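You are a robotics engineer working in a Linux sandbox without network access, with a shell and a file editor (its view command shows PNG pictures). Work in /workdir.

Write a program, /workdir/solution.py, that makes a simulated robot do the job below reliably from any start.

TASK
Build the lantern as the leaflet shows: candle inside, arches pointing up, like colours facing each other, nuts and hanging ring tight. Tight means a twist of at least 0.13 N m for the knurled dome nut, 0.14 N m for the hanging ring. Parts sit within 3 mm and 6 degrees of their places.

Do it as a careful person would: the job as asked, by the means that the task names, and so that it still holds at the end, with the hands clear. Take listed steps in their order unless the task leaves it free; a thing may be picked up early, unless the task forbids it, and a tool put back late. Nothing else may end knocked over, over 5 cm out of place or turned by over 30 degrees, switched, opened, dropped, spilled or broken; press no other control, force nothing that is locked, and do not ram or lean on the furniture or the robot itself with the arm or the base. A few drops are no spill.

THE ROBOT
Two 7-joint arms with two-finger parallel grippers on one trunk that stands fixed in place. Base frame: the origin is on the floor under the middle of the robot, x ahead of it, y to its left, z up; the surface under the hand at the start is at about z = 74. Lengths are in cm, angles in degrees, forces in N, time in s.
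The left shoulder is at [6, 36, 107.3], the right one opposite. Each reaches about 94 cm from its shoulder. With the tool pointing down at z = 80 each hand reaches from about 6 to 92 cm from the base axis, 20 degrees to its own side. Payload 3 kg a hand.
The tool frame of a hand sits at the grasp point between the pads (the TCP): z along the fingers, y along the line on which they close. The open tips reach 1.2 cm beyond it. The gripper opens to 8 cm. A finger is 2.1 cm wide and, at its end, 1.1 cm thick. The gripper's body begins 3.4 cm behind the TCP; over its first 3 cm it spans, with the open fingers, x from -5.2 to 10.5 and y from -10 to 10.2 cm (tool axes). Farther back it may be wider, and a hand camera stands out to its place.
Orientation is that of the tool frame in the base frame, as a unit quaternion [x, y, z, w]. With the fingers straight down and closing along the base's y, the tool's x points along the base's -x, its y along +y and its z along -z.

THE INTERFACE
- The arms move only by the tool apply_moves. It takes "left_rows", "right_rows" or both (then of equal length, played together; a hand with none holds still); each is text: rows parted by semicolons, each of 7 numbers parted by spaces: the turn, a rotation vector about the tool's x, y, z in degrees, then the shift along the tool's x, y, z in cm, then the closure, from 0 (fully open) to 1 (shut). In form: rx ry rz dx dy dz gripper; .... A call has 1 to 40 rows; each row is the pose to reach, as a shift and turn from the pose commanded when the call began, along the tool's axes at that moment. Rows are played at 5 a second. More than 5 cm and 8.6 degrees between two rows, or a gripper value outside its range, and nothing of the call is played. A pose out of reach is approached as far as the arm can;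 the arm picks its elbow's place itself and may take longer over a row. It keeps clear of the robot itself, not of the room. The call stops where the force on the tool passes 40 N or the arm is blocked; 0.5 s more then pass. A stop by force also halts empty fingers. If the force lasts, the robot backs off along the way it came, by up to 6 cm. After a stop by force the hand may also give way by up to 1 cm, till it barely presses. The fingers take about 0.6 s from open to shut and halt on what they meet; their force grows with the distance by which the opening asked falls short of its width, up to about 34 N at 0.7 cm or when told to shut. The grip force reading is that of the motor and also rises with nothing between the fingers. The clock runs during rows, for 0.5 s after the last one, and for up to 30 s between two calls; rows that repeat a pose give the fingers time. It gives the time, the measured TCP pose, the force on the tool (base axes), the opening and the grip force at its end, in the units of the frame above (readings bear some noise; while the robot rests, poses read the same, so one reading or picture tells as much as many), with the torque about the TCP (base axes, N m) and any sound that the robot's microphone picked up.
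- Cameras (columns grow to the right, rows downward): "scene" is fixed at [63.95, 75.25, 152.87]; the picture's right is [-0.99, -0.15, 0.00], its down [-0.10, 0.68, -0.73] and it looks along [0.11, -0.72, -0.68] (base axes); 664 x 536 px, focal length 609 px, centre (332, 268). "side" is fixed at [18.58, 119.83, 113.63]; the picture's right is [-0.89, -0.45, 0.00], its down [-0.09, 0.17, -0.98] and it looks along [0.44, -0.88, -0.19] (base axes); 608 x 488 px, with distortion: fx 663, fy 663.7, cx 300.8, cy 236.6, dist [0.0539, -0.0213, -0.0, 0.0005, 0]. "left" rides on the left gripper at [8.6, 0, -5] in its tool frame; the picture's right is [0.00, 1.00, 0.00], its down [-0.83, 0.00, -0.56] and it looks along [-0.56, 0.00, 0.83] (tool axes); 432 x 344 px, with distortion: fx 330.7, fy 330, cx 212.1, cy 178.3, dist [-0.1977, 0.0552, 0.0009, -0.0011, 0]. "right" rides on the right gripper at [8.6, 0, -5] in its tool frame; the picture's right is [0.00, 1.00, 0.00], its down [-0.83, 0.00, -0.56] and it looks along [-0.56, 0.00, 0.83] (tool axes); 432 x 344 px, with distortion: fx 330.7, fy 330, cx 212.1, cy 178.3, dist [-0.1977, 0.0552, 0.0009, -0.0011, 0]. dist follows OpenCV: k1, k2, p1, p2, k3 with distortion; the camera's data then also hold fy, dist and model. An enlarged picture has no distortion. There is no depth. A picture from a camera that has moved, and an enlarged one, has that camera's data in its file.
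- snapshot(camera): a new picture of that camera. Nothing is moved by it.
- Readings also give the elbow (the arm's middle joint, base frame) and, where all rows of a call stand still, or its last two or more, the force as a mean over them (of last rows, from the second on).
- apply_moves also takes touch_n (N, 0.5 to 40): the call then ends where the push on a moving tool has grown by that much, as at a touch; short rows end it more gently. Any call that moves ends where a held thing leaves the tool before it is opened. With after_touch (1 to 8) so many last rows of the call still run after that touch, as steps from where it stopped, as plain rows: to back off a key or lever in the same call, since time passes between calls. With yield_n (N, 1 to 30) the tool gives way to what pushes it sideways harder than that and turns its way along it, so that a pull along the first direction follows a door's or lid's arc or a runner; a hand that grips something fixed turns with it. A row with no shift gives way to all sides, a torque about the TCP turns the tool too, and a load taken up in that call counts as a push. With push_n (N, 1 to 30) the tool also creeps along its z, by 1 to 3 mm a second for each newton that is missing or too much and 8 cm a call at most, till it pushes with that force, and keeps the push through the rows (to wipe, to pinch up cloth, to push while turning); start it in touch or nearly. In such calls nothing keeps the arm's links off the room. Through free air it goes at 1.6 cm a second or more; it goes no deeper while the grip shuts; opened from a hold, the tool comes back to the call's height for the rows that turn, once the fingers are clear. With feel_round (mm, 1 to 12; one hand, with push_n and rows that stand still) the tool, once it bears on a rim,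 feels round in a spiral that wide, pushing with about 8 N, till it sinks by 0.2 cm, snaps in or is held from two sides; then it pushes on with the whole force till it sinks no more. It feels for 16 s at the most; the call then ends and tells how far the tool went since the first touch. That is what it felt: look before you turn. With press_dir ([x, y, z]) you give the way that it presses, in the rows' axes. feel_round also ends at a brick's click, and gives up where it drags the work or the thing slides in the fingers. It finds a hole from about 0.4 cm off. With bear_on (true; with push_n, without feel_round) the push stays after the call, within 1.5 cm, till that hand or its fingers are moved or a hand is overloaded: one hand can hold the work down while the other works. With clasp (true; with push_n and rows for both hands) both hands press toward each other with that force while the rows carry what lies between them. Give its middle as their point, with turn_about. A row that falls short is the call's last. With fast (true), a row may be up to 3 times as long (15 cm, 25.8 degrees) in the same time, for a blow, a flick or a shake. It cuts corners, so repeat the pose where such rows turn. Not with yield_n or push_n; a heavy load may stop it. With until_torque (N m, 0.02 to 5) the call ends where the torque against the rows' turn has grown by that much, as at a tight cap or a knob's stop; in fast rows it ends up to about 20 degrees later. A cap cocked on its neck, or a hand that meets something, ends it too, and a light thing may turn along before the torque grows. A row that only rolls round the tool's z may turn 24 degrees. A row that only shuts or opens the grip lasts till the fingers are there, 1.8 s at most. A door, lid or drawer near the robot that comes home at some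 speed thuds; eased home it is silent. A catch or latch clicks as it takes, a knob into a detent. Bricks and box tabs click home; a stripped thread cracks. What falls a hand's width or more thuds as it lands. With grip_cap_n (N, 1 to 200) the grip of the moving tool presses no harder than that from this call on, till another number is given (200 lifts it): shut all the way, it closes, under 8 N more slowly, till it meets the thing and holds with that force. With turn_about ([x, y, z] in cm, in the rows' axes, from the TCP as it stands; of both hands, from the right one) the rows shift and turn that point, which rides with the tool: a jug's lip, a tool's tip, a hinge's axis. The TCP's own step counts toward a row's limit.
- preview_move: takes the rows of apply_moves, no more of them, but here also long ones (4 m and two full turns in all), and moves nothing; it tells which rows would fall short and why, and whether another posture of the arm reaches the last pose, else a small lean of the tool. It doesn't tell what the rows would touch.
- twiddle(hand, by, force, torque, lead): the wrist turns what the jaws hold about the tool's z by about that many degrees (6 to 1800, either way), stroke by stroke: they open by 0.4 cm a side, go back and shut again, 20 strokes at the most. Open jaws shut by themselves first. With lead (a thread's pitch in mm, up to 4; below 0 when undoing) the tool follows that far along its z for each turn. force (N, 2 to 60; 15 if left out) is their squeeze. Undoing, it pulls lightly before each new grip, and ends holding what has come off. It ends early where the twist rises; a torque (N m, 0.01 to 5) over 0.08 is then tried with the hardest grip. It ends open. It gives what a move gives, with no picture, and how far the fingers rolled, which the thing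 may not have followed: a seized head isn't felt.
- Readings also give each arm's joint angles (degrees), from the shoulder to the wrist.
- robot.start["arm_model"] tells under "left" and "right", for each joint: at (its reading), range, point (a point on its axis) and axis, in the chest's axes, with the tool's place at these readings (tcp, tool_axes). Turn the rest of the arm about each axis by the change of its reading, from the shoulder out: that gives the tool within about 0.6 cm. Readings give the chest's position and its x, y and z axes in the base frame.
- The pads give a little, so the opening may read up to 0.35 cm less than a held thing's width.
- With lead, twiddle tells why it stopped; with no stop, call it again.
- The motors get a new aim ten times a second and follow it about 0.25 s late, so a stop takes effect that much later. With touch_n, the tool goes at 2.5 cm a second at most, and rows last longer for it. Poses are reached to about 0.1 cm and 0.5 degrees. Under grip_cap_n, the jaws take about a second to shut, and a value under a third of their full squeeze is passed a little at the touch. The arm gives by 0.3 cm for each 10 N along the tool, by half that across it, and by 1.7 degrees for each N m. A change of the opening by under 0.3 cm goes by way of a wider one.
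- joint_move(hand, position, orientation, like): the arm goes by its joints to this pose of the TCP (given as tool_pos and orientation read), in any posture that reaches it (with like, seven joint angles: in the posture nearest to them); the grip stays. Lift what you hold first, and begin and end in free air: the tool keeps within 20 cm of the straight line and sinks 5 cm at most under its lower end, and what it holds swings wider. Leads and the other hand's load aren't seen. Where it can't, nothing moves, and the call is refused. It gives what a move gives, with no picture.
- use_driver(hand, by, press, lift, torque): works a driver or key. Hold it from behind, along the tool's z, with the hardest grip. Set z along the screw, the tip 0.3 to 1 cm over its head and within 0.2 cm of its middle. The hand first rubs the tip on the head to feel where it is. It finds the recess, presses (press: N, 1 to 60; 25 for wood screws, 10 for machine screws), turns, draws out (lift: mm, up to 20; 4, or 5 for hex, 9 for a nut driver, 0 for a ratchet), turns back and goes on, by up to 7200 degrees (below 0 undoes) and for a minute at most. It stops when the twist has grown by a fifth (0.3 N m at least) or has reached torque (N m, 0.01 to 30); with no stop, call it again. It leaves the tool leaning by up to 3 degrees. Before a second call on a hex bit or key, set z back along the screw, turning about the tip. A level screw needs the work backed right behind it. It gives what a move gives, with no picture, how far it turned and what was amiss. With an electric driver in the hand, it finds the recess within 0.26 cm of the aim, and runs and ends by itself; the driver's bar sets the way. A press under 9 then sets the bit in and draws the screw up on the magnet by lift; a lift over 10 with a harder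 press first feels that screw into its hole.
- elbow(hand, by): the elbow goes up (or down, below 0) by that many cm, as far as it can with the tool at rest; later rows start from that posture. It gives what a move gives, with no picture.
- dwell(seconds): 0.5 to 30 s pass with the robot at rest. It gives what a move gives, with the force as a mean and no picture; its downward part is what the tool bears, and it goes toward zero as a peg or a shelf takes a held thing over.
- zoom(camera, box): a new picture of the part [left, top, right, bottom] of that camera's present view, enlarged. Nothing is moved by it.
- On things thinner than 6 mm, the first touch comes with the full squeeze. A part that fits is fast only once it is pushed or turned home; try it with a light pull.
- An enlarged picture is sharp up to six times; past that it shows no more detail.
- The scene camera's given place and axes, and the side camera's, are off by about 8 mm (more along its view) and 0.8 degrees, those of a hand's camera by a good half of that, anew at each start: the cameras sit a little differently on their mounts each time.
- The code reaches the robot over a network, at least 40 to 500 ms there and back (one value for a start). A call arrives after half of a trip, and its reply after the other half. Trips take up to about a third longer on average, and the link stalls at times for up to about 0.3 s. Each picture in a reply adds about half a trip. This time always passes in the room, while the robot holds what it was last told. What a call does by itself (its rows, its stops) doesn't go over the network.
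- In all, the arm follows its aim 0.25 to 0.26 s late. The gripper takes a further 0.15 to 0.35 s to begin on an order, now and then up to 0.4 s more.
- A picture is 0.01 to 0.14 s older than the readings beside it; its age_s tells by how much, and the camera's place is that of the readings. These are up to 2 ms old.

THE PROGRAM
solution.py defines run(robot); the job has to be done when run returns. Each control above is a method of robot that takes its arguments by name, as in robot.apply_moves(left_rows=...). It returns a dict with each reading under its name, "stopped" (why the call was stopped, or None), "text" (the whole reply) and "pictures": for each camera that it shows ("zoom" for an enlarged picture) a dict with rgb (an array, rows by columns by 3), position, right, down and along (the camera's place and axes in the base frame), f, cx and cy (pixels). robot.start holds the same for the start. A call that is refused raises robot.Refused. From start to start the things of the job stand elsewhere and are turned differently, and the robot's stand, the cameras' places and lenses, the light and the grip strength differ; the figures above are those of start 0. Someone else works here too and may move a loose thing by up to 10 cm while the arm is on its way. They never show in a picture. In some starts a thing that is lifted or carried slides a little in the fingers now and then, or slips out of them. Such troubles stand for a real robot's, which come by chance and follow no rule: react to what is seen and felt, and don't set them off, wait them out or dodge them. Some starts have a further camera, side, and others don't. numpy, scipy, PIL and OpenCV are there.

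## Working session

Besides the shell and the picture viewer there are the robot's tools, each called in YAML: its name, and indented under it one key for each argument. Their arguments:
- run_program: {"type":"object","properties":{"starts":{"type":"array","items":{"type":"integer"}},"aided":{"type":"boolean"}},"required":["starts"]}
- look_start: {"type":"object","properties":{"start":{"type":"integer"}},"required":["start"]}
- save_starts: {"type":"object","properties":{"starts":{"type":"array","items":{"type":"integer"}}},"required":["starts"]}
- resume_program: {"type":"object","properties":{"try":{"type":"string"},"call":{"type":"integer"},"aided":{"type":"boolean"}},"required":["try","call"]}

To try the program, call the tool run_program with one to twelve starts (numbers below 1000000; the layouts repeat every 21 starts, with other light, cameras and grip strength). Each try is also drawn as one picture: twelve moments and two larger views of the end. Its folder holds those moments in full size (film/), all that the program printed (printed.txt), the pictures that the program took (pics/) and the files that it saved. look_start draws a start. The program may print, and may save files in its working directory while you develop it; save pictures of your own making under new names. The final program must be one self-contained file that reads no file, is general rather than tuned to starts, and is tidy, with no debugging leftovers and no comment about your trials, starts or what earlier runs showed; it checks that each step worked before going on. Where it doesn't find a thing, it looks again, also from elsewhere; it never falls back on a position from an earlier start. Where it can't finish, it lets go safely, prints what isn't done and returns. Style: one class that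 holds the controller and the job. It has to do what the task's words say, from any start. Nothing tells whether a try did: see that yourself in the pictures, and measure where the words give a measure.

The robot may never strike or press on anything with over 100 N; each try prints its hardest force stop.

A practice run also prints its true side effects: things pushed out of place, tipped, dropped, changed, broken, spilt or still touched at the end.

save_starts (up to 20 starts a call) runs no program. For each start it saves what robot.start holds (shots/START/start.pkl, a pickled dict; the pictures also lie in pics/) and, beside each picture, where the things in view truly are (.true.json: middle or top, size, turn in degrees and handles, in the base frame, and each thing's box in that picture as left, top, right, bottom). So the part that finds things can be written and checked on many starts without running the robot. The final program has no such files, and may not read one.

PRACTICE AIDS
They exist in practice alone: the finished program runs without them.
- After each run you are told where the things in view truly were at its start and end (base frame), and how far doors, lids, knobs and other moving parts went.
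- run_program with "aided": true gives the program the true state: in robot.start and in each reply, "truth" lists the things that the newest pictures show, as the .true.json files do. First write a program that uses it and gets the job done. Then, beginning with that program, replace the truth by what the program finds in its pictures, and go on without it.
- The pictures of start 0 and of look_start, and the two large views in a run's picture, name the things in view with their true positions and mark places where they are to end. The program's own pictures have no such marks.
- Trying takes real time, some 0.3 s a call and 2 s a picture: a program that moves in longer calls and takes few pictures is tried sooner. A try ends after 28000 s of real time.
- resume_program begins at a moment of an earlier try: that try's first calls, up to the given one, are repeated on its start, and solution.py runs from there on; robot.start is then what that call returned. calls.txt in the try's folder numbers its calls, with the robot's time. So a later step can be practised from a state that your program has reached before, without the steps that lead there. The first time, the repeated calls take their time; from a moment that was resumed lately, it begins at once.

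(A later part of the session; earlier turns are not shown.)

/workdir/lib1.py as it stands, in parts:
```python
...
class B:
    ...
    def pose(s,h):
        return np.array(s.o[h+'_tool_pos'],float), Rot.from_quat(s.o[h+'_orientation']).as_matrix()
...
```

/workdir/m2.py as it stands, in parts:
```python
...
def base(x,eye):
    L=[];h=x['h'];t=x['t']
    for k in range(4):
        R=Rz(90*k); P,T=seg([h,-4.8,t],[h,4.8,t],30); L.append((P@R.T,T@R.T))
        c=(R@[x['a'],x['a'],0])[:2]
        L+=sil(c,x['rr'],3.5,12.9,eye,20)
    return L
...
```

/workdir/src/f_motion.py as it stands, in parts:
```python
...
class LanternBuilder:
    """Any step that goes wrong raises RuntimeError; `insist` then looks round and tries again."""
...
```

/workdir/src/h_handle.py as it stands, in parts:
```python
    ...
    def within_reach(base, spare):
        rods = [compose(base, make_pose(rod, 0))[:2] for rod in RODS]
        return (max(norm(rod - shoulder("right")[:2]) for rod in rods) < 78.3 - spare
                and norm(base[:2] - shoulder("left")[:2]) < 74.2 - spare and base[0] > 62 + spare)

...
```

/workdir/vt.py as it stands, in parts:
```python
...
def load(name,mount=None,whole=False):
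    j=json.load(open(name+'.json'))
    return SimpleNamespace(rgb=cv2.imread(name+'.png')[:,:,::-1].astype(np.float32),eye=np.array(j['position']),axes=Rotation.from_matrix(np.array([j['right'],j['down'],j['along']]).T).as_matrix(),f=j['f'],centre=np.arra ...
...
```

```bash
cd /workdir; cat src/g_look.py src/h_handle.py; cat p1.py vt.py
```

```text
    # ------------------------------------------------------------ looking

    def blocks(self, apart_from=None):
        things = [self.base, *self.holder.values(), *self.loose]
        rows = np.vstack([self.leaflet] + [blocks_of(thing) for thing in things])
        return rows if apart_from is None else rows[norm(rows[:, :2] - apart_from[:2], axis=1) > 1]

    def picture(self, point, size):
        """A view from where the hand stands, enlarged to `size` cm round a point."""
        for _ in range(3):
            before = self.measured()
            x, y, z = (point[:3] - before[:3]) @ attitude(before) @ DOWN - CAMERA
            depth = SIGHT[0] * x + SIGHT[2] * z
            ray = np.array([y, SIGHT[0] * z - SIGHT[2] * x]) / depth
            half = np.clip(165 * size / depth, 36, 216) * np.array([1, 344 / 432])
            middle = [214, 175] + 330 * ray * (1 - 0.17 * min(1, ray @ ray))
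            middle = np.clip(middle, half, [432, 344] - half)
            box = [int(round(value)) for value in (*(middle - half), *(middle + half))]
            self.now.update(self.robot.zoom(camera=self.hand, box=box))
            if norm(self.measured()[:3] - before[:3]) < 0.06:
                break
        shot = self.now["pictures"]["zoom"]
        axes = np.array([shot["right"], shot["down"], shot["along"]], float).T
        return SimpleNamespace(
            rgb=np.asarray(shot["rgb"], np.float32), eye=np.array(shot["position"], float),
            axes=Rotation.from_matrix(axes).as_matrix(), f=shot["f"], fields={}, whole=False,
            centre=np.array([shot["cx"], shot["cy"]]), mount=self.mount[self.hand])

    def look(self, point, size, yaw, distance=0, unhindered=False):
        """A view of a point from above all things, with the hand's yaw as near to `yaw` as can be."""
        hand, blocks = self.hand, self.blocks(point)
        middle = azimuth(hand, point) - 45 * SIDE[hand]
        for turn, out in sorted(product(range(-180, 180, 15), range(0, 50, 6)),
                                key=lambda option: abs(option[0]) + 0.7 * option[1]):
            pose = make_pose(point, TABLE + 20, middle + wrap(yaw + turn - middle),
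                             out * along(azimuth(hand, point)))
            ray, offset = (attitude(pose) @ DOWN @ v for v in (SIGHT, CAMERA))
            if ray[2] > -0.65:
                continue
            length = max(distance, (self.safe_height(pose) + offset[2] - point[2]) / -ray[2])
            pose[:3] = point[:3] - length * ray - offset
            sight = point[:3] - np.arange(2, length, 0.5)[:, None] * ray
            if (reachable(hand, pose) and clearance(hand, pose, 8, self.leaflet) > 1.5
                    and not (unhindered and distances(sight, blocks).min() < 1.2)):
                self.travel(pose, jaw=None if self.held else 8)
                return self.picture(point, size)
        raise RuntimeError("there is no place to look from")

    def overview(self, x, y):
        """A view of the table from straight above."""
        pose = make_pose((0, 0), 0, -180 * SIDE[self.hand], (34, 0))
        pose[:3] = [x, y * SIDE[self.hand], TABLE + 50] - attitude(pose) @ DOWN @ CAMERA
        self.travel(pose, jaw=8)
        return self.picture(np.array([x, y * SIDE[self.hand], TABLE]), 999)

    def calibrate(self, x, y):
        """Finds out how the hand's camera sits, from views of the base. Gives the overview."""
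        hand = self.hand
        self.mount[hand] = np.zeros(7)
        views = [self.overview(x, y)]
        self.leaflet = leaflet_blocks(views)
        found = find(views, self.base, 3, self.leaflet)
        if not found:
            raise RuntimeError("the base is not to be seen")
        poses = [max((search(views, self.base, pose, 0.6, 4) for _, pose in found),
                     key=lambda result: result[1] - abs(result[0][1]) / 100)[0]]
        self.base.pose = poses[0]
        for turn, aside, distance in ((-160, 5, 26), (-80, -5, 31), (0, 5, 31), (80, -5, 26)):
            yaw = azimuth(hand, poses[0]) + SIDE[hand] * turn
            point = np.append(poses[0][:2] + aside * along(yaw + 90), TABLE + 5)
            views.append(self.look(point, 999, yaw, distance))
            poses.append(search(views[-1:], self.base, poses[0], 2.4, 6)[0])
        corners = np.array([[*rod, z] for rod in RODS for z in (PLATE, 6)])

        def misfit(values):
            pose = make_pose(values, TABLE, values[2])
            return np.concatenate([5 * values[3:]] + [
                (project(view, corners @ attitude(pose).T + pose[:3], np.append(values[3:], 0))
                 - project(view, corners @ attitude(own).T + own[:3])).ravel()
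                for view, own in zip(views, poses)])

        values = least_squares(misfit, np.r_[poses[0][[0, 1, 3]], np.zeros(6)]).x
        self.mount[hand][:6] = values[3:]
        self.base.pose, seen, self.mount[hand][:] = fit(
            views, self.base, make_pose(values, TABLE, values[2]), [1, 1, 0, 5, 0, 0], 0.35, True)
        if seen < 0.7:
            raise RuntimeError("the views of the base do not agree")
        return views[0]

    def survey(self, views):
        """Finds all things that are not yet part of the lantern, and the lantern itself."""
        self.leaflet = taken = leaflet_blocks(views)
        self.loose = []
        missing = []
        wanted = [(self.base, 1), (thing_of("roof"), self.left_over["roof"])]
        wanted += [(holder, 1) for holder in self.holder.values()]
        wanted += [(thing_of(kind), self.left_over[kind]) for kind in ("cup", "candle", "nut", "ring")]
        for model, count in wanted:
            found = find(views, model, count, taken) if count else []
            missing += [model.kind] * (count - len(found))
            for _, pose in found:
                thing = thing_of(model.kind) if model.kind in LOOSE else model
                if KINDS[thing.kind].period:
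                    pose[3] = thing.pose[3] + wrap(pose[3] - thing.pose[3], KINDS[thing.kind].period)
                thing.pose = pose
                self.loose += [thing] * (thing.kind in LOOSE)
                taken = np.vstack([taken, blocks_of(thing)])
        return missing

    def locate(self, thing, pose, yaws, least=0.5):
        """Measures from close by where a thing stands that should be near a pose."""
        height = solids(thing)[:, 6].max()
        point = pose[:3] + [0, 0, max(height / 2, height - 2)]
        views = [self.look(point, 2 * extent(thing) + 7, yaw, unhindered=True) for yaw in yaws]
        turn = 90 if thing.kind == "ring" else 10 * bool(KINDS[thing.kind].period)
        for view in views:
            view.whole = thing.kind != "pillar"
        pose, seen = search(views, thing, pose, 1.5, turn)
        if seen < least:
            raise RuntimeError("the %s is not where it was" % thing.kind)
        return pose

    def check_holder(self, kind):
        """Looks along a rack: where it stands, which of its places are filled, in which colour."""
        holder = self.holder[kind]
        yaw = holder.pose[3] + 90 * (kind == "panel")
        yaw = self.measured()[3] + wrap(yaw - self.measured()[3], 180) if kind == "panel" else 0
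        views = [self.look(holder.pose[:3] + [0, 0, 7], 30, yaw, 32)]
        holder.pose, seen = search(views, holder, holder.pose, 2.4, 8)
        if seen < 0.4:
            raise RuntimeError("the %s is not where it was" % holder.kind)
        holder.parts, tints = [], []
        for part in self.full_holder(kind):
            pose, seen = search(views, part, compose(holder.pose, part.pose), 0.3, 3)
            if seen > 0.55:
                part.pose = relative(holder.pose, pose)
                holder.parts.append(part)
                pane = grid(np.linspace(-1, 1, 7), [0], 0) + grid([0], [0], 7.0)
                red, green, _ = sample(views[0].rgb, project(
                    views[0], pane @ attitude(pose).T + pose[:3])[None])[0].mean(0)
                tints.append(np.log(red / green))
        if kind == "panel":
            if self.red_tint is None and len(tints) < 4:
                raise RuntimeError("not all four panels are to be seen")
            self.red_tint = np.median(tints) if self.red_tint is None else self.red_tint
            for part, tint in zip(holder.parts, tints):
                part.red = tint > self.red_tint

    def measure_lantern(self):
        """Measures the lantern's place from two sides, and that of its pillars. Gives the views."""
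        base, yaw = self.base, self.aim[self.hand][3]
        middle = azimuth(self.hand, base.pose) - 45 * SIDE[self.hand]
        yaw = np.clip(yaw, middle - 120, middle + 120)
        point = base.pose[:3] + [0, 0, 7]
        views = [self.look(point, 27, turned, 27) for turned in (yaw, yaw + np.copysign(90, middle - yaw))]
        pose, seen = search(views, base, base.pose, 2.4, 15)
        if seen < 0.55:
            raise RuntimeError("the lantern is not where it was")
        base.pose = pose
        return views

    def shows(self, views, part, radius=0.3):
        """Measures a part of the lantern anew. Tells whether it is there, within its play."""
        expected = compose(self.base.pose, part.pose)
        pose, seen = search(views, part, expected, radius, 8 * bool(KINDS[part.kind].period))
        if seen < 0.5 or norm(pose[:2] - expected[:2]) > radius:
            return False
        part.pose = relative(self.base.pose, pose)
        return True

    def inspect_held(self):
        """Measures how the held thing sits in the fingers."""
        thing, tool = self.held, self.measured()
        height = solids(thing)[:, 6].max()
        view = self.picture(compose(tool, thing.pose)[:3] + [0, 0, 0.6 * height], 1.5 * extent(thing) + height + 2)
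        eye, axes = camera_of(view)
        view.eye, view.axes = (eye - tool[:3]) @ attitude(tool), attitude(tool).T @ axes
        view.mount, view.whole = np.zeros(7), True
        spread = [0.1, 0.03, 0.3, 0.5 * bool(KINDS[thing.kind].period), 2, 0.3]
        if thing.kind == "roof":
            spread = [0.2, 0.1, 0.3, 5, 2, 2]
        pose, seen, _ = fit([view], thing, thing.pose, spread, 0.3)
        if seen > 0.45:
            thing.pose = pose

    # ------------------------------------------------------------ picking up and putting down

    def placing(self, hand, thing, offset, target, blocks):
        """The best of the like-looking poses of a target for a thing held at `offset`, or None."""
        period, between_rods = KINDS[thing.kind].period, target[2] > TABLE + 1
        if between_rods and thing.kind in ("cup", "candle", "nut"):
            turns = offset[3] + np.arange(0, 360, 180 if thing.kind == "nut" else 90)
        else:
            turns = np.arange(0, 360, period if between_rods and thing.kind != "ring" else 15)
        options = []
        for turn in turns:
            pose = target + [0, 0, 0, turn, 0, 0]
            tool = self.tool_for(hand, pose, offset)
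            if reachable(hand, tool) and reachable(hand, at_height(tool, TABLE + 25)):
                room = clearance(hand, tool, opening(thing.kind), blocks)
                if room > 0.7 or (between_rods and thing.kind in ("cup", "candle")):
                    ease = min(room, 2) + roll_room(hand, tool) / 40 - max(0, norm(wrist(hand, tool)) - 69)
                    options.append((ease, pose))
        return max(options, key=lambda option: option[0])[1] if options else None

    @staticmethod
    def tool_for(hand, pose, offset):
        """Where the tool must be for a thing held at `offset` to be at a pose."""
        tool = compose(pose, invert(offset))
        middle = azimuth(hand, tool) - 45 * SIDE[hand]
        tool[3] = middle + wrap(tool[3] - middle)
        return tool

    def plan(self, thing, pose, target, hands, leans):
        """A hand and a grasp with which a thing gets from a pose to a target, or None."""
        around = self.blocks(pose)
        there = around[norm(around[:, :2] - target[:2], axis=1) > 1]
        for _, hand, tool in grasps(thing.kind, pose, hands, around, leans)[:12]:
            if self.placing(hand, thing, relative(tool, pose), target, there) is not None:
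                return hand, tool
        return None

    def pick(self, thing, pose, target, hands, leans):
        """Looks at a thing from close by, grips it, and lifts it clear of all others."""
        plan = self.plan(thing, pose, target, hands, leans)
        if plan:
            self.use(plan[0])
            yaw, middle = plan[1][3], azimuth(self.hand, pose) - 45 * SIDE[self.hand]
            yaws = [yaw + np.copysign(80, middle - yaw), yaw] if thing.kind in LOOSE else [yaw]
            pose = self.locate(thing, pose, yaws)
            plan = self.plan(thing, pose, target, [self.hand], leans)
        if not plan:
            raise RuntimeError("there is no way to grip the %s" % thing.kind)
        self.grip(thing.kind, plan[1])
        offset = relative(self.measured(), pose)
        offset[[1, 5]] = 0  # the fingers centre it and set it square
        if thing.kind in ("pillar", "panel", "ring"):
            offset[3] -= wrap(offset[3], 90)
        self.held = thing_of(thing.kind, offset)
        self.loose = [other for other in self.loose if other is not thing]
        for holder in self.holder.values():
            holder.parts = [part for part in holder.parts if part is not thing]
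        self.rise()

    def grip(self, kind, tool):
        self.travel(at_height(tool, self.safe_height(tool)), jaw=opening(kind))
        free = self.lower(tool[2] + 3.0, step=2) if self.aim[self.hand][2] > tool[2] + 3.5 else True
        self.settle(at_height(tool, self.aim[self.hand][2]))
        if not (free and self.lower(tool[2])):
            raise RuntimeError("the hand met something on its way to the %s" % kind)
        self.settle(tool)
        self.set_jaw(0, KINDS[kind].squeeze)
        if not self.gripping(kind):
            self.set_jaw(opening(kind))
            raise RuntimeError("the fingers missed the %s" % kind)

    def foot(self):
        return compose(self.measured(), self.held.pose)

    def hover(self, target, above):
        """Brings the held thing over a target. Gives the tool's pose for it to be at the target."""
        pose = self.placing(self.hand, self.held, self.held.pose, target, self.blocks(target))
        if pose is None:
            raise RuntimeError("the %s cannot be brought to its place" % self.held.kind)
        tool = self.tool_for(self.hand, pose, self.held.pose)
        self.travel(at_height(tool, max(self.safe_height(tool), tool[2] + above)))
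        self.inspect_held()
        tool = self.tool_for(self.hand, pose, self.held.pose)
        self.move(at_height(tool, self.aim[self.hand][2]))
        if self.aim[self.hand][2] > tool[2] + above + 0.1 and not self.lower(tool[2] + above, 1.5):
            raise RuntimeError("the %s met something on its way down" % self.held.kind)
        self.settle(at_height(tool, tool[2] + above))
        return tool

    def let_go(self):
        """Opens and leaves upwards. Gives the thing, with its pose in the room."""
        thing, pose, self.held = self.held, self.foot(), None
        self.set_jaw(opening(thing.kind))
        self.rise()
        return thing_of(thing.kind, make_pose(pose, pose[2], pose[3]))

    def put_down(self, spot):
        tool = self.hover(spot, 1.0)
        self.lower(tool[2] - 0.8, 0.1, 2.5)
        thing = self.let_go()
        thing.pose[2] = TABLE
        self.loose.append(thing)

    # ------------------------------------------------------------ making room

    @staticmethod
    def lantern_room(kind, base):
        """The room that the lantern will take at a pose by the time a kind is needed."""
        if kind in ("cup", "candle"):
            return np.vstack([post(base, 6.2, ROD_TIP), post(base, 8.2, PLATE)])
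        return np.vstack([post(base, 8.2, 14.5), post(base, 1.5, STUD_TIP)])

    def blocks_but_base(self, thing):
        rows = self.blocks(thing.pose)
        return rows[norm(rows[:, :2] - self.base.pose[:2], axis=1) > 6.5]

    def handy(self, thing, pose, base):
        """Whether a thing at a pose can be gripped from straight above when it is needed."""
        blocks = np.vstack([self.blocks_but_base(thing), self.lantern_room(thing.kind, base)])
        kind = "nut" if thing.kind == "ring" else thing.kind
        shifts = [0.8 * along(azimuth(hand, pose)) for hand in SIDE]
        return any(grasps(thing.kind, pose + np.r_[shift, 0, 0, 0, 0], [hand], blocks, [0])
                   for hand, shift in zip(SIDE, shifts) if hand in FITTER.get(thing.kind, SIDE))

    def spots(self, thing, base, keep_free):
        """Free places on the table where a thing is handy, the nearest first."""
        places = grid(np.arange(59, 80, 2.0), np.arange(-44, 45, 2.0), TABLE)
        blocks = np.vstack([self.blocks(thing.pose), keep_free, post(base, 11, 0)])
        places = places[gaps(places, blocks).min(1) > extent(thing) + 3]
        for place in sorted(places, key=lambda place: norm(place[:2] - thing.pose[:2])):
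            spot = make_pose(place, TABLE, heading(place[:2] - base[:2]))
            if self.handy(thing, spot, base):
                yield spot

    def relocate(self, thing, base, keep_free=np.zeros((0, 7))):
        """Moves a loose thing to where it is handy, with a leaning hand if need be."""
        for _, spot in zip(range(25), self.spots(thing, base, keep_free)):
            if self.plan(thing, thing.pose, spot, SIDE, LEANS):
                self.pick(thing, thing.pose, spot, SIDE, LEANS)
                return self.put_down(spot)
        raise RuntimeError("the %s cannot be brought within easy reach" % thing.kind)

    @staticmethod
    def within_reach(base, spare):
        rods = [compose(base, make_pose(rod, 0))[:2] for rod in RODS]
        return (max(norm(rod - shoulder("right")[:2]) for rod in rods) < 78.3 - spare
                and norm(base[:2] - shoulder("left")[:2]) < 74.2 - spare and base[0] > 62 + spare)

    def drags(self):
        """Ways to pull the base by one rod to within easy reach: (rod, its end, poses on the way).
        The base swings in behind the rod like a trailer."""
        for rod, slant in product(RODS, range(-45, 46, 15)):
            start = compose(self.base.pose, make_pose(rod, 0))
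            way = along(self.base.pose[3] + heading(rod) + slant)
            poses, behind = [self.base.pose], slant
            for length in range(1, 22):
                behind -= 0.75 * np.degrees(np.sin(np.radians(behind)) / norm(rod))
                yaw = self.base.pose[3] + slant - behind
                end = start[:2] + length * way
                poses = poses + [make_pose(end - norm(rod) * along(yaw + heading(rod)), TABLE, yaw)]
                if length % 2 and self.within_reach(poses[-1], 1.0):
                    yield start, end, poses

    def choose_drag(self):
        """The drag for which the least has to be moved, and the things to be moved before it."""
        fixed = np.vstack([self.leaflet] + [blocks_of(holder) for holder in self.holder.values()])
        movable = [bool(grasps(thing.kind, thing.pose, SIDE, self.blocks(thing.pose), LEANS))
                   for thing in self.loose]
        options = []
        for start, end, poses in self.drags():
            path = np.array(poses)
            swept = np.vstack([blocks_of(thing_of("base"), pose)[:1] for pose in poses[2:] or poses])
            first = [gaps(thing.pose[None], swept).min() < extent(thing) + 1.3 for thing in self.loose]
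            near = sum(norm(thing.pose[:2] - path[-1, :2]) < 14 for thing in self.loose)
            if gaps(path[-1:], fixed).min() > 10.5 and all(np.array(movable) | ~np.array(first)):
                options.append((len(poses) + 8 * sum(first) + 4 * near, start, end, poses, first, swept))
        for _, start, end, poses, first, swept in sorted(options, key=lambda option: option[0])[:60]:
            early = []
            for thing, free, in_the_way in zip(self.loose, movable, first):
                blocks = np.vstack([self.blocks_but_base(thing), self.lantern_room("cup", poses[-1])])
                if in_the_way or not (grasps(thing.kind, thing.pose, SIDE, blocks, [0])
                                      or grasps(thing.kind, thing.pose, SIDE, blocks, LEANS)):
                    early.append(thing)
                    if not free:
                        break
            else:
                return start, end, poses[-1], swept, early
        raise RuntimeError("there is no room to pull the base nearer")

    def place_base(self):
        """Pulls the base to where both hands reach it from straight above."""
        for _ in range(3):
            if self.within_reach(self.base.pose, 0):
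                return
            start, end, final, swept, early = self.choose_drag()
            for thing in early:
                self.relocate(thing, final, swept)
            self.use("right")
            before = self.base.pose
            self.measure_lantern()
            if norm(self.base.pose[:2] - before[:2]) > 1:
                continue
            start = compose(self.base.pose, relative(before, start))
            self.drag(start, end)
            self.base.pose = final
            self.measure_lantern()
        if not self.within_reach(self.base.pose, 0):
            raise RuntimeError("the base stays out of reach")

    def drag(self, rod, end):
        options = grasps("rod", rod, ["right"], self.blocks(rod), LEANS[:4])
        if not options:
            raise RuntimeError("there is no way to grip the base")
        tool = options[0][2]
        self.grip("rod", tool)
        lifted = at_height(tool, tool[2] + 0.2)
        self.move(lifted, make_pose(end, lifted[2], tool[3], tool[4:]), step=0.4, touch_n=15)
        self.move(at_height(self.aim[self.hand], tool[2]))
        self.set_jaw(opening("rod"))
        self.rise()

    def make_handy(self):
        """Moves nuts and ring that would be hard to get at once the lantern stands."""
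        for thing in [thing for thing in self.loose if thing.kind in ("nut", "ring")]:
            if not self.handy(thing, thing.pose, self.base.pose):
                self.relocate(thing, self.base.pose)

from vt import *
W=pickle.load(open('found.pkl','rb'))
class R: pass
for n in (map(int,sys.argv[1:]) if sys.argv[1:] else range(21)):
    t0=time.time(); r=R(); r.start=pickle.load(open('shots/%d/start.pkl'%n,'rb')); b=LanternBuilder(r); things,b.leaflet=W[n]
    b.base=things[0]; b.holder={'pillar':things[2],'panel':things[3]}; b.loose=[things[1]]+things[4:]; s=[]
    def pick(thing,pose,target,hands,leans):
        h,tool=b.plan(thing,pose,target,hands,leans); s.append('%s(%s%d>%d,%d)'%(thing.kind,h[0],norm(tool[4:]),*target[:2])); thing.pose=target
    b.pick=pick; b.put_down=lambda spot:None
    try:
        if not b.within_reach(b.base.pose,0):
            st,end,final,swept,early=b.choose_drag()
            for t in early: b.relocate(t,final,swept)
            s.append('DRAG%s%s'%(np.round(final[:2]),'' if grasps('rod',st,['right'],b.blocks(st),LEANS[:4]) else 'NOGRIP')); b.base.pose=final
        for k in ('cup','candle'):
            t=[t for t in b.loose if t.kind==k][0]; tg=at_height(b.base.pose,80)
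            if not b.plan(t,t.pose,tg,SIDE,[0]): b.relocate(t,b.base.pose); assert b.plan(t,t.pose,tg,SIDE,[0])
            b.loose=[x for x in b.loose if x is not t]
        b.make_handy()
        for k in ('pillar','panel'):
            H=b.holder[k]; o=''
            for i in range(4):
                rel=make_pose(RODS[i],1.6) if k=='pillar' else make_pose(4.2*along(90*(2*i+i//2)),1.6,90*(2*i+i//2)+90)
                t=H.parts[-1]; p=b.plan(t,compose(H.pose,t.pose),compose(b.base.pose,rel),FITTER[k],LEANS[:5]); o+=' %d'%norm(p[1][4:]) if p else ' X'
                H.parts=H.parts[:-1]; b.base.parts.append(thing_of(k,rel))
            s.append(k[:3]+o)
        t=b.loose[0]; s.append('' if b.plan(t,t.pose,at_height(b.base.pose,86.1),SIDE,[0]) else 'NOROOF'); b.loose.pop(0); b.base.parts.append(thing_of('roof',make_pose((0,0),12.1)))
        for i,t in enumerate([t for t in b.loose if t.kind=='nut']): s.append('' if b.plan(t,t.pose,compose(b.base.pose,make_pose(RODS[i],13,heading(RODS[i]))),['right'],[0]) else 'NONUT')
        t=[t for t in b.loose if t.kind=='ring'][0]; s.append('' if b.plan(t,t.pose,at_height(b.base.pose,90.8),SIDE,[0]) else 'NORING')
    except RuntimeError as e: s.append('FAIL '+str(e))
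    print(n,*[x for x in s if x],'%.0fs'%(time.time()-t0))
import json,glob,sys,pickle,time
exec(''.join(open(f).read() for f in sorted(glob.glob('src/*.py'))))
np.set_printoptions(precision=2,suppress=True,linewidth=170)
def load(name,mount=None,whole=False):
    j=json.load(open(name+'.json'))
    return SimpleNamespace(rgb=cv2.imread(name+'.png')[:,:,::-1].astype(np.float32),eye=np.array(j['position']),axes=Rotation.from_matrix(np.array([j['right'],j['down'],j['along']]).T).as_matrix(),f=j['f'],centre=np.array([j['cx'],j['cy']]),mount=np.array(j.get('mount',np.zeros(7))) if mount is None else mount,j=j,fields={},whole=whole)
def truth(n):
    seen={}
    for f in glob.glob('shots/%d/pics/*.true.json'%n):
        j=json.load(open(f)); j=j if isinstance(j,list) else j.get('things',j)
        for t in j: seen[(t['name'],tuple(t['centre']))]=t
    return list(seen.values())
def draw(view,things,sc=1.0):
    im=cv2.resize(view.rgb[:,:,::-1].astype(np.uint8),None,fx=sc,fy=sc,interpolation=cv2.INTER_CUBIC)
    for t in things:
        for p in (project(view,placed(seen_outline(view,t,t.pose),t.pose)[:,0])+.5)*sc-.5:
            if abs(p).max()<1e4: cv2.circle(im,(int(round(p[0])),int(round(p[1]))),1 if sc>1.2 else 0,(255,0,255),-1)
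    return im
```

View /workdir/start0/pics/000_scene.png

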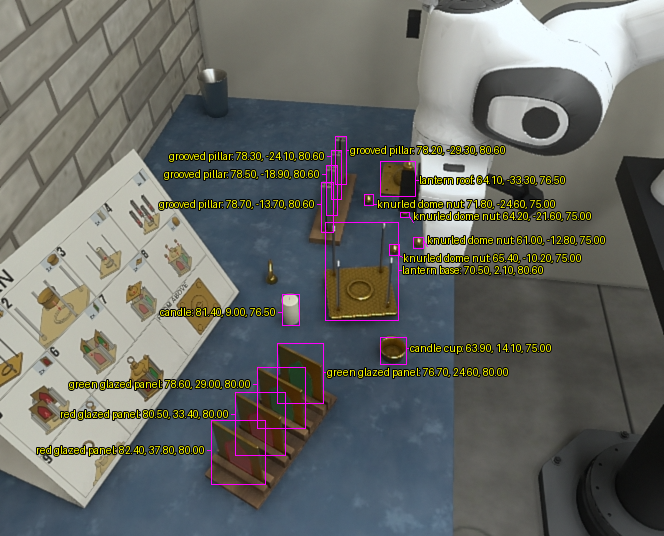

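```bash
cd /workdir; cat dev1.py | head -120; echo ------; cat t5.py t6.py t7.py | head -200; ls runs; ls runs/017* | head
```

```text
HE={'left':dict(h0=-.2,h1=.402,h2=-.534,h3=.155,h4=.024,h5=.093),'right':dict(h0=0,h1=.25,h2=0,h3=.17,h4=.2,h5=-.1)}
@place
def basem(x,eye):
    L=[]
    for k in range(4):
        R=Rz(90*k); P,T=seg([5.8,-4.8,1.52],[5.8,4.8,1.52],30); L.append((P@R.T,T@R.T))
        L+=sil((R@[4.21,4.21,0])[:2],.22,3.5,12.9,eye,20)
    return L
def truth(b,name):
    b.upd(b.r.snapshot(camera='side'))
    return [t for t in b.o['truth'] if name in t['name']]
def fit_base(b,h,tag):
    t=truth(b,'base')[0]; c=[*t['centre'][:2],80]
    b.look(h,c,30,(-30,0,0),tag+'a',[(c,240)]); b.look(h,c,30,(-110,0,0),tag+'b',[(c,240)])
    x=fit([V(tag+'a_0'),V(tag+'b_0')],basem,dict(HE[h],x=c[0],y=c[1],z=74,yaw=t['yaw']),['x','y','yaw'],Ls=(8,5,3,2))
    return np.array([x['x'],x['y'],0]),(x['yaw']+45)%90-45
def fine(b,h,p,tol=0.04):
    for i in range(5):
        e=np.array(p[:2])-b.pose(h)[0][:2]
        if np.linalg.norm(e)<tol: break
        b.go(h,d=[*e,0])
    b.say(h,'fine%d'%i)
H6=['h%d'%i for i in range(6)]
def outline(w=.9,g=.215,d=.495):
    Q=[]
    for k in range(4):
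        R=Rz(90*k)[:2,:2]
        Q+=[R@p for p in ([w,-w],[w,-g],[d,-g],[d,g],[w,g])]
    return Q
@place
def ptop(x,eye):
    Q=outline(); L=[]
    for i in range(len(Q)):
        a,b=Q[i],Q[(i+1)%len(Q)]; L.append(seg([*(a+.15*(b-a)),x['t']],[*(b+.15*(a-b)),x['t']],4))
    for k in range(4):
        R=Rz(90*k); P,T=seg([.323,-.2,x['t']],[.323,.2,x['t']],5); L.append((P@R.T,T@R.T))
    return L
def heldp(x,eye,v):
    R=Rz(x['yaw'])@Rot.from_euler('xy',[x['rx'],x['ry']],degrees=True).as_matrix(); o=np.array([x['x'],x['y'],x['z']])
    w,g,d=.9,.215,.495; L=[]
    for s in (1,-1):
        L+=[seg([-w,s*w,0.2],[-w,s*w,10.3],40),seg([-w,s*g,0.2],[-w,s*g,10.3],40)]
        for z in (0,10.5): L+=[seg([-w,s*(g+.05),z],[-w,s*(w-.05),z],10)]
    for z in (0,10.5): L+=[seg([-d,-g*.7,z],[-d,g*.7,z],6)]
    P,T=cat(L); return P@R.T+o,T@R.T
HE['right']=dict(h0=-.016,h1=.208,h2=0.0,h3=.08,h4=.26,h5=-.024)
ZO={'left':73.93,'right':73.8}
@place
def platem(x,eye):
    L=[]
    for k in range(4):
        R=Rz(90*k); P,T=seg([5.76,-4.8,1.6],[5.76,4.8,1.6],30); L.append((P@R.T,T@R.T))
    return L
@place
def pantop(x,eye):
    t=x['t']; L=[seg([-3.5,s*.15,t],[3.5,s*.15,t],40) for s in (1,-1)]
    return L+[seg([s*3.65,-.09,t],[s*3.65,.09,t],8) for s in (1,-1)]
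def lantern(b,h,c,yb,tag,yaws):
    vs=[];ts=[]
    for i,yw in enumerate(yaws):
        b.look(h,[*c[:2],84],22,(yw,0,0),tag+str(i),[([*c[:2],82],290)]); vs.append(V(tag+'%d_0'%i))
    x=fit(vs,platem,dict(HE[h],x=c[0],y=c[1],z=ZO[h],yaw=yb),['x','y','yaw'],Ls=(8,5,3,2))
    c=np.array([x['x'],x['y'],0]); yb=x['yaw']; tops=[]
    for k in range(4):
        r=c+Rz(yb+90*k)@[4.2,4.2,0]
        y=fit(vs,ptop,dict(HE[h],x=r[0],y=r[1],z=ZO[h],yaw=yb,t=12.1),['x','y','yaw','t'],Ls=(6,4,3,2))
        tops.append(np.array([y['x'],y['y'],0])); print('pillar',k,Rz(-yb)@(tops[-1]-r),y['yaw']-yb)
    return c,yb,tops
@place
def roofm(x,eye):
    L=[];t=.3
    for k in range(4):
        R=Rz(90*k); P,T=seg([5.57,-4.8,t],[5.57,4.8,t],30); L.append((P@R.T,T@R.T))
        L.append(circ(R@[4.2,4.2,t],.305,14))
    return L
@place
def nutm(x,eye):
    return sil(np.zeros(2),.88,.1,1.0,eye,10)+[circ([0,0,0.05],.88,12,np.degrees(np.arctan2(eye[1],eye[0]))-60,np.degrees(np.arctan2(eye[1],eye[0]))+60)]
@place
def ringm(x,eye):
    t=np.radians(np.linspace(-50,230,30)); c=np.stack([np.cos(t),0*t,np.sin(t)],1); T=np.stack([-np.sin(t),0*t,np.cos(t)],1); P=c*1.49+[0,0,2.81]
    n=np.cross(T,P-eye); n/=np.linalg.norm(n,axis=1)[:,None]
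    d=np.degrees(np.arctan2(eye[1],eye[0]))
    return [(P+.28*n,T),(P-.28*n,T),circ([0,0,0.05],1.08,14,d-70,d+70)]
def turn(b,h,p,y1,w,dz=0,rate=23,**kw):
    p0,a0=b.cmd[h]; n=int(np.ceil(abs(y1-a0[0])/rate)); q=np.array([*p[:2],p0[2]])
    return b.rows(h,[(q,[a0[0],0,0],w)]+[(q+[0,0,dz*k/n],[a0[0]+(y1-a0[0])*k/n,0,0],w) for k in range(1,n+1)],**kw)
def tell(b):
    t=truth(b,''); print('   ',[(x['name'][-4:],x['centre'],x['yaw'],x['foot_top_z'][0],x['tilt']) for x in t if ('nut' in x['name'] and x['centre'][2]>80) or 'base' in x['name'] or 'ring' in x['name']])
------
def run(robot):
    b=B(robot); b.fixed=pickle.load(open('/workdir/shots/0/start.pkl','rb'))['pictures']; b.maxn=110
    h='right'; he=HE[h]; Z=ZO[h]
    p=b.cmd[h][0].copy(); y0=b.cmd[h][1][0]; mid=66
    def turn(y1,w,dz=0,rate=22,**kw):
        p0,a0=b.cmd[h]; n=int(np.ceil(abs(y1-a0[0])/rate)); q=np.array([*p[:2],p0[2]])
        return b.rows(h,[(q,[a0[0],0,0],w)]+[(q+[0,0,dz*k/n],[a0[0]+(y1-a0[0])*k/n,0,0],w) for k in range(1,n+1)],**kw)
    def tell():
        t=truth(b,''); print('   ',[(x['centre'],x['yaw'],x['foot_top_z'][0]) for x in t if ('nut' in x['name'] and x['centre'][2]>80) or 'base' in x['name']])
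    turn(mid+50,0,grip_cap_n=12); b.say(h,'back')
    for i in range(28):
        turn(mid-50,0,-.022,grip_cap_n=12); b.say(h,'turn%d'%i)
        tz=b.o[h+'_wrist_torque'][2]
        if i%3==0 or abs(tz)>.08: tell()
        if abs(tz)>.08: break
        turn(mid+50,2.6)
    b.shot('side',p-[0,0,1.3],110,'A')
    for k in range(3): b.upd(robot.dwell(seconds=.5)); b.say(h,'dwell')
    turn(mid+50,2.6); turn(mid-50,0,grip_cap_n=12); b.say(h,'again'); tell()
    turn(mid+50,2.6); b.go(h,w=0,grip_cap_n=200); b.say(h,'hard')
    turn(mid+20,0,rate=1,until_torque=.2); b.say(h,'tight'); tell()
    for k in range(3): b.upd(robot.dwell(seconds=.5)); b.say(h,'dwell')
    b.go(h,w=2.6); b.say(h,'open'); tell()
    for z in (88.4,88.0,87.7):
        b.go(h,[*p[:2],z],mid)
        for y in (mid-110,mid+110):
            turn(y,2.6,rate=4,until_torque=.12); b.say(h,'sweep%.1f'%z); turn(mid,2.6)
    tell()
def run(robot):
    b=B(robot); b.fixed=pickle.load(open('/workdir/shots/0/start.pkl','rb'))['pictures']; b.maxn=110
    h='right'; he=HE[h]; Z=ZO[h]
    p=np.array([64.87,-3.7,87.85]); mid=65
    b.go(h,p,mid+35,w=2.6); fine(b,h,p)
    for tq in (.08,.11,.14,.17,.2,.24):
        turn(b,h,p,mid+35,2.6); b.go(h,w=0,grip_cap_n=200)
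        turn(b,h,p,mid-35,0,rate=3,until_torque=tq); b.say(h,'tq%.2f'%tq); tell(b)
    turn(b,h,p,mid+35,2.6)
    b.go(h,w=0); 
    for k in range(12): b.go(h,a=mid+35-3*k-3); print(b.o[h+'_wrist_torque'][2],end=' ')
    b.go(h,w=2.6); tell(b)
    b.go(h,d=[0,0,10]); 
    r=np.array([86.68,.34,0])
    b.go(h,[72,-5,100],191); b.go(h,[80,-1,92],(191,-30),w=5); b.shot(h,r+[0,0,76],120,'G0')
    y=fit([V('G0')],ringm,dict(he,x=r[0],y=r[1],z=Z,yaw=101),['x','y','yaw'],Ls=(10,6,4,3)); r=np.array([y['x'],y['y'],76.9])
    zt=att(191,-30)[:,2]
    b.go(h,r-8*zt,(191,-30),touch_n=5,step=.5); b.go(h,r,touch_n=4,step=.5); b.say(h,'at')
    if b.o['stopped']: return
    b.go(h,w=0,grip_cap_n=15,hold=1); b.say(h,'grip'); b.go(h,d=[0,0,1]); b.go(h,[80,-1,96],step=3); b.shot(h,b.pose(h)[0],200,'G1'); tell(b)
    b.go(h,[68,-20,96],(120,-30)); b.go(h,[66,-30,90],(90,-30)); b.go(h,[66,-30,78],step=3); b.go(h,[66,-30,76],step=.2,touch_n=2.5); b.say(h,'put')
    b.go(h,w=5); b.go(h,d=[0,0,10]); tell(b)
    b.look(h,[66,-30,76],20,(60,0,0),'G2',[([66,-30,76.3],120)])
    y=fit([V('G2_0')],ringm,dict(he,x=66,y=-30,z=Z,yaw=0),['x','y','yaw'],Ls=(14,10,6,4,3)); r=np.array([y['x'],y['y'],0]); ry=y['yaw']
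    cv2.imwrite('G2d.png',draw([V('G2_0')],ringm,y,1)[0])
    b.go(h,r+[0,0,83],ry,w=2.6); b.go(h,r+[0,0,77.6],step=.5,touch_n=3); fine(b,h,r,.03)
    b.go(h,w=0,grip_cap_n=200,hold=1); b.say(h,'grip'); g=b.pose(h)[0]; b.go(h,d=[0,0,22]); b.shot(h,b.pose(h)[0]-[0,0,1.5],150,'G3')
    t=truth(b,'roof')[0]['centre']; c=np.array([t[0],t[1],0]); zc=91.1+g[2]-74
    b.go(h,c+[0,0,99],190); b.go(h,c+[0,0,zc+.5],step=1); fine(b,h,c,.03); b.shot(h,c+[0,0,91.5],110,'G4')
    b.go(h,d=[0,0,-1.6],step=.1,touch_n=2.5); b.say(h,'in'); print('zc',zc); b.shot('side',c+[0,0,91.5],80,'G5')
    p=b.pose(h)[0]
    for i in range(18):
        turn(b,h,p,10,0,-.04,until_torque=.1); b.say(h,'turn%d'%i)
        if i%3==0 or b.o['stopped']: tell(b)
        if b.o['stopped']: break
        turn(b,h,p,190,4.6)
    for tq in (.14,.18):
        y=b.cmd[h][1][0]; b.go(h,w=2); b.go(h,w=0); turn(b,h,p,y-30,0,rate=1,until_torque=tq); b.say(h,'tq%.2f'%tq); tell(b)
    b.go(h,w=4.6); b.go(h,d=[0,0,6]); b.shot('side',c+[0,0,90],110,'G6')
def run(robot):
    b=C(robot); b.maxn=40
    base=np.array([*[t for t in robot.start['truth'] if 'base' in t['name']][0]['centre'][:2],79.])
    park={h:np.array([48,42*k,108,0,0,0.]) for h,k in SIDE.items()}
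    b.move('left',park['left'],jaw=8)
    for h,k in (('right',-1),('left',1)):
        n=h[0]
        b.move(h,[55,18*k,112,0,0,0],jaw=8); b.shot(h,[75,20*k,74],999,n+'S0')
        az=b.azimuth(h,base)
        for i,(d,y) in enumerate([(30,85),(27,0),(30,-90),(27,-175)]):
            q=b.eye_pose(h,base,d,az+k*y); b.move(h,q); b.shot(h,base,23,n+'C%d'%i)
        for i,cam in enumerate([(82,8*k,114),(72,22*k,122)]):
            q=np.array([0,0,0,-180*k,34,0.]); q[:3]=cam-axes(q)@[8.6,0,-5]; b.move(h,q); b.shot(h,[*cam[:2],74],999,n+'S%d'%(i+1))
        if h=='right': b.move(h,park[h])
003_start0
004_start0
005_start0
006_start0
007_start0
008_start0
009_start0
010_start0
011_start0
012_start0
013_start0
014_start0
015_start0
016_start0
017_start0
018_start0
018_start1
018_start2
018_start3
019_start10
019_start11
019_start12
019_start13
019_start14
019_start15
019_start4
019_start5
019_start6
019_start7
019_start8
019_start9
020_start16
020_start17
020_start18
020_start19
020_start20
A.json
A.png
calls.txt
film
film.png
pics
printed.txt
solution.py
```

```bash
cd /workdir; tail -20 runs/017_start0/printed.txt | cut -c1-220; cat > p2.py <<'E'
from vt import *
W=pickle.load(open('found.pkl','rb'))
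class R: pass
for n in range(21):
    r=R(); r.start=pickle.load(open('shots/%d/start.pkl'%n,'rb')); b=LanternBuilder(r); things,b.leaflet=W[n]
    b.base=things[0]; b.holder={'pillar':things[2],'panel':things[3]}; b.loose=[things[1]]+things[4:]
    t=[t for t in b.loose if t.kind=='ring'][0]
    print(n,'base',b.base.pose[[0,1,3]],b.within_reach(b.base.pose,0),'ring',t.pose[[0,1,3]],*['%s %s'%(x.kind,x.pose[:2]) for x in b.loose if x.kind in('cup','candle')],'easel',b.leaflet[abs(b.leaflet[:,1]-t.pose[1])<10,0].min(initial=199)-10.3, 'board',b.holder['pillar'].pose[[0,1,3]])
E
python3 p2.py
```

```text
dwell      t738 [64.89 -3.69 88.1 ] e [0.06 0.02 0.01] [-0.1   0.06 -0.11] F [0.0, 0.1, -0.6] T [-0.01, 0.0, 0.0] w 2.63 0.1 a116.0
dwell      t740 [64.89 -3.69 88.1 ] e [0.06 0.02 0.01] [-0.1   0.06 -0.11] F [0.5, -0.8, 0.0] T [-0.04, 0.01, 0.0] w 2.63 0.1 a116.0
dwell      t741 [64.89 -3.69 88.1 ] e [0.06 0.02 0.01] [-0.1   0.06 -0.11] F [-0.6, 0.4, -0.3] T [0.01, -0.01, 0.01] w 2.63 0.1 a116.0
again      t745 [64.87 -3.68 88.09] e [ 0.04  0.03 -0.  ] [-0.06  0.45 -0.37] F [0.6, -2.1, 0.0] T [0.04, -0.01, 0.04] w 1.73 9.8 a16.0
    [([67.3, 1.7, 80.6], -70.0, 74.0), ([64.8, -3.7, 87.5], 161.0, 86.5)]
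hard       t749 [64.87 -3.65 88.09] e [ 0.04  0.06 -0.  ] [ 0.02  0.26 -0.27] F [-1.1, -1.1, 0.0] T [0.04, -0.01, 0.0] w 1.69 34.4 a116.0
tight      t761 [64.85 -3.63 88.08] e [ 0.02  0.08 -0.01] [-0.07  0.25  0.19] F [-0.2, -1.0, 1.1] T [0.04, 0.01, 0.08] w 1.64 33.9 a86.0
    [([67.4, 1.7, 80.6], -70.0, 74.0), ([64.8, -3.7, 87.5], 151.0, 86.5)]
dwell      t763 [64.85 -3.63 88.08] e [ 0.02  0.08 -0.01] [-0.15  0.33  0.11] F [0.1, 1.0, 0.2] T [0.0, -0.06, 0.02] w 1.64 34.2 a86.0
dwell      t764 [64.85 -3.63 88.08] e [ 0.02  0.08 -0.01] [-0.15  0.33  0.03] F [0.3, 0.2, 0.4] T [-0.03, 0.01, 0.02] w 1.64 33.6 a86.0
dwell      t765 [64.85 -3.63 88.08] e [ 0.02  0.08 -0.01] [-0.15  0.33  0.03] F [-1.1, 0.1, 2.1] T [-0.01, -0.04, 0.01] w 1.64 34.2 a86.0
open       t767 [64.85 -3.63 88.08] e [ 0.02  0.08 -0.01] [-0.15  0.33  0.03] F [-0.1, 0.1, 0.3] T [0.01, -0.02, -0.01] w 2.64 0.1 a86.0
    [([67.4, 1.7, 80.6], -70.0, 74.0), ([64.8, -3.7, 87.5], 150.0, 86.5)]
sweep88.4  t774 [64.84 -3.5  88.55] e [0. 0. 0.] [ 0.  0. -0.] F [-0.3, -0.7, 2.0] T [0.09, -0.06, 0.0] w 2.64 0.0 a-7.5 stopped in row 21 (right hand): the torque grew by the amount asked; t
sweep88.4  t782 [64.83 -3.65 88.56] e [0.   0.06 0.01] [-0.23  0.01  0.22] F [0.6, -0.8, 0.0] T [-0.01, 0.02, -0.02] w 2.64 0.1 a176.0
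sweep88.0  t790 [64.71 -3.58 88.16] e [0. 0. 0.] [ 0. -0. -0.] F [0.3, 0.1, 0.5] T [-0.04, 0.01, 0.0] w 2.64 0.2 a2.1 stopped in row 19 (right hand): the torque grew by the amount asked; t
sweep88.0  t798 [64.77 -3.69 88.17] e [-0.06  0.02  0.01] [-0.12 -0.11  0.22] F [-0.3, 0.3, 0.0] T [-0.01, 0.01, 0.02] w 2.64 0.0 a176.0
sweep87.7  t805 [64.8  -3.52 87.82] e [0. 0. 0.] [ 0. -0.  0.] F [-0.2, 0.7, 0.9] T [-0.01, 0.03, -0.04] w 2.64 0.1 a8.7 stopped in row 18 (right hand): the torque grew by the amount asked; t
sweep87.7  t812 [64.92 -3.77 87.91] e [0. 0. 0.] [ 0.  0. -0.] F [0.1, 0.3, -0.2] T [-0.01, -0.02, 0.0] w 2.64 0.1 a140.3 stopped in row 22 (right hand): the torque grew by the amount asked; t
    [([67.4, 1.7, 80.6], -70.0, 74.0), ([64.9, -3.7, 87.5], 150.0, 86.5)]
0 base [70.6   2.2  14.73] False ring [ 86.6   0.4 105. ] cup [63.8 14.2] candle [81.4  9. ] easel 92.2 board [ 78.2  -21.4   89.36]
1 base [77.4   2.2  25.78] False ring [ 88.2  14.6 105. ] cup [63.6 16. ] candle [62.6  2.8] easel 94.7 board [ 85.   -20.2  120.89]
2 base [70.6  -0.6  77.34] False ring [ 81.8   2.4 105. ] cup [67.6 13.8] candle [74.6 17. ] easel 93.2 board [ 87.   -27.4  115.64]
3 base [73.4   1.8   3.68] False ring [82.8  3.2 90. ] cup [60.6  2. ] candle [82.6 10.8] easel 92.2 board [ 84.6  -26.6   55.19]
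4 base [74.2   2.2  11.05] False ring [81.2 13.2 75. ] cup [58.6  9.6] candle [74.8 13. ] easel 86.7 board [ 82.6  -19.8   76.22]
5 base [72.6   1.4  14.73] False ring [87.   4.8 60. ] cup [59.4 11. ] candle [83.6 11. ] easel 94.7 board [ 84.6  -18.6   89.36]
6 base [75. -3.  0.] False ring [72.   8.6 75. ] cup [59.  8.] candle [77.2 14.2] easel 93.7 board [ 79.   -26.6   91.98]
7 base [74.2  -0.6  73.66] False ring [85.4  4.6 75. ] cup [66.  18.4] candle [60.4 11.8] easel 188.7 board [ 85.4 -23.  102.5]
8 base [77.    2.6  69.97] False ring [81.4 17.6 75. ] cup [62.4 15. ] candle [66.2  6. ] easel 95.2 board [ 82.2 -27.4 102.5]
9 base [73.    1.4  55.24] False ring [80.2 13.4 90. ] cup [60.2 10.2] candle [69.2 13.4] easel 87.7 board [ 85.4  -27.8   60.45]
10 base [71.   -1.8  84.71] False ring [82.6 18.2 75. ] cup [60.2  9.6] candle [81.8  7.4] easel 96.7 board [ 82.6 -25.  102.5]
11 base [71.4  -3.   81.02] False ring [85. 15. 90.] cup [63.2 17.4] candle [79.  9.] easel 91.2 board [ 82.6  -11.4   89.36]
12 base [76.2  -0.6  33.15] False ring [ 89.2   8.  105. ] cup [61.8 14.6] candle [76.  14.2] easel 188.7 board [ 82.6  -24.2  110.38]
13 base [70.6   0.2  11.05] False ring [ 82.2  14.8 120. ] cup [66.8 17.4] candle [81.2  0.6] easel 99.2 board [ 83.4  -27.4   94.61]
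14 base [71.4  -2.2   3.68] False ring [ 85.4  12.8 120. ] cup [61.2  8.8] candle [62.2  3. ] easel 91.2 board [ 84.6 -17.8  84.1]
15 base [75.    1.8  25.78] False ring [87.6  4.2 90. ] cup [62.4  2.2] candle [68.6 14.2] easel 91.7 board [ 83.   -22.2   94.61]
16 base [75.    0.2  62.61] False ring [81.6 14.4 75. ] cup [61.6  1.4] candle [73.  12.6] easel 92.7 board [ 83.4  -27.4   97.24]
17 base [71.8  -0.2  81.02] False ring [ 85.6   7.8 120. ] cup [60.8  4. ] candle [85.6  2.2] easel 94.7 board [ 81.4  -29.4   99.87]
18 base [76.6 -2.2  0. ] False ring [ 74.2   7.4 135. ] cup [59.2  9. ] candle [60.2  1. ] easel 84.7 board [ 86.2  -27.   123.52]
19 base [75.4   3.    7.37] False ring [ 88.2   4.2 120. ] cup [61.4 13.6] candle [84.  13.4] easel 94.7 board [ 81.8  -19.4   73.59]
20 base [72.2   3.4  84.71] False ring [ 86.4   9.8 105. ] cup [59.8 13.6] candle [75.8 14.2] easel 93.7 board [ 85.8  -21.4   55.19]
```

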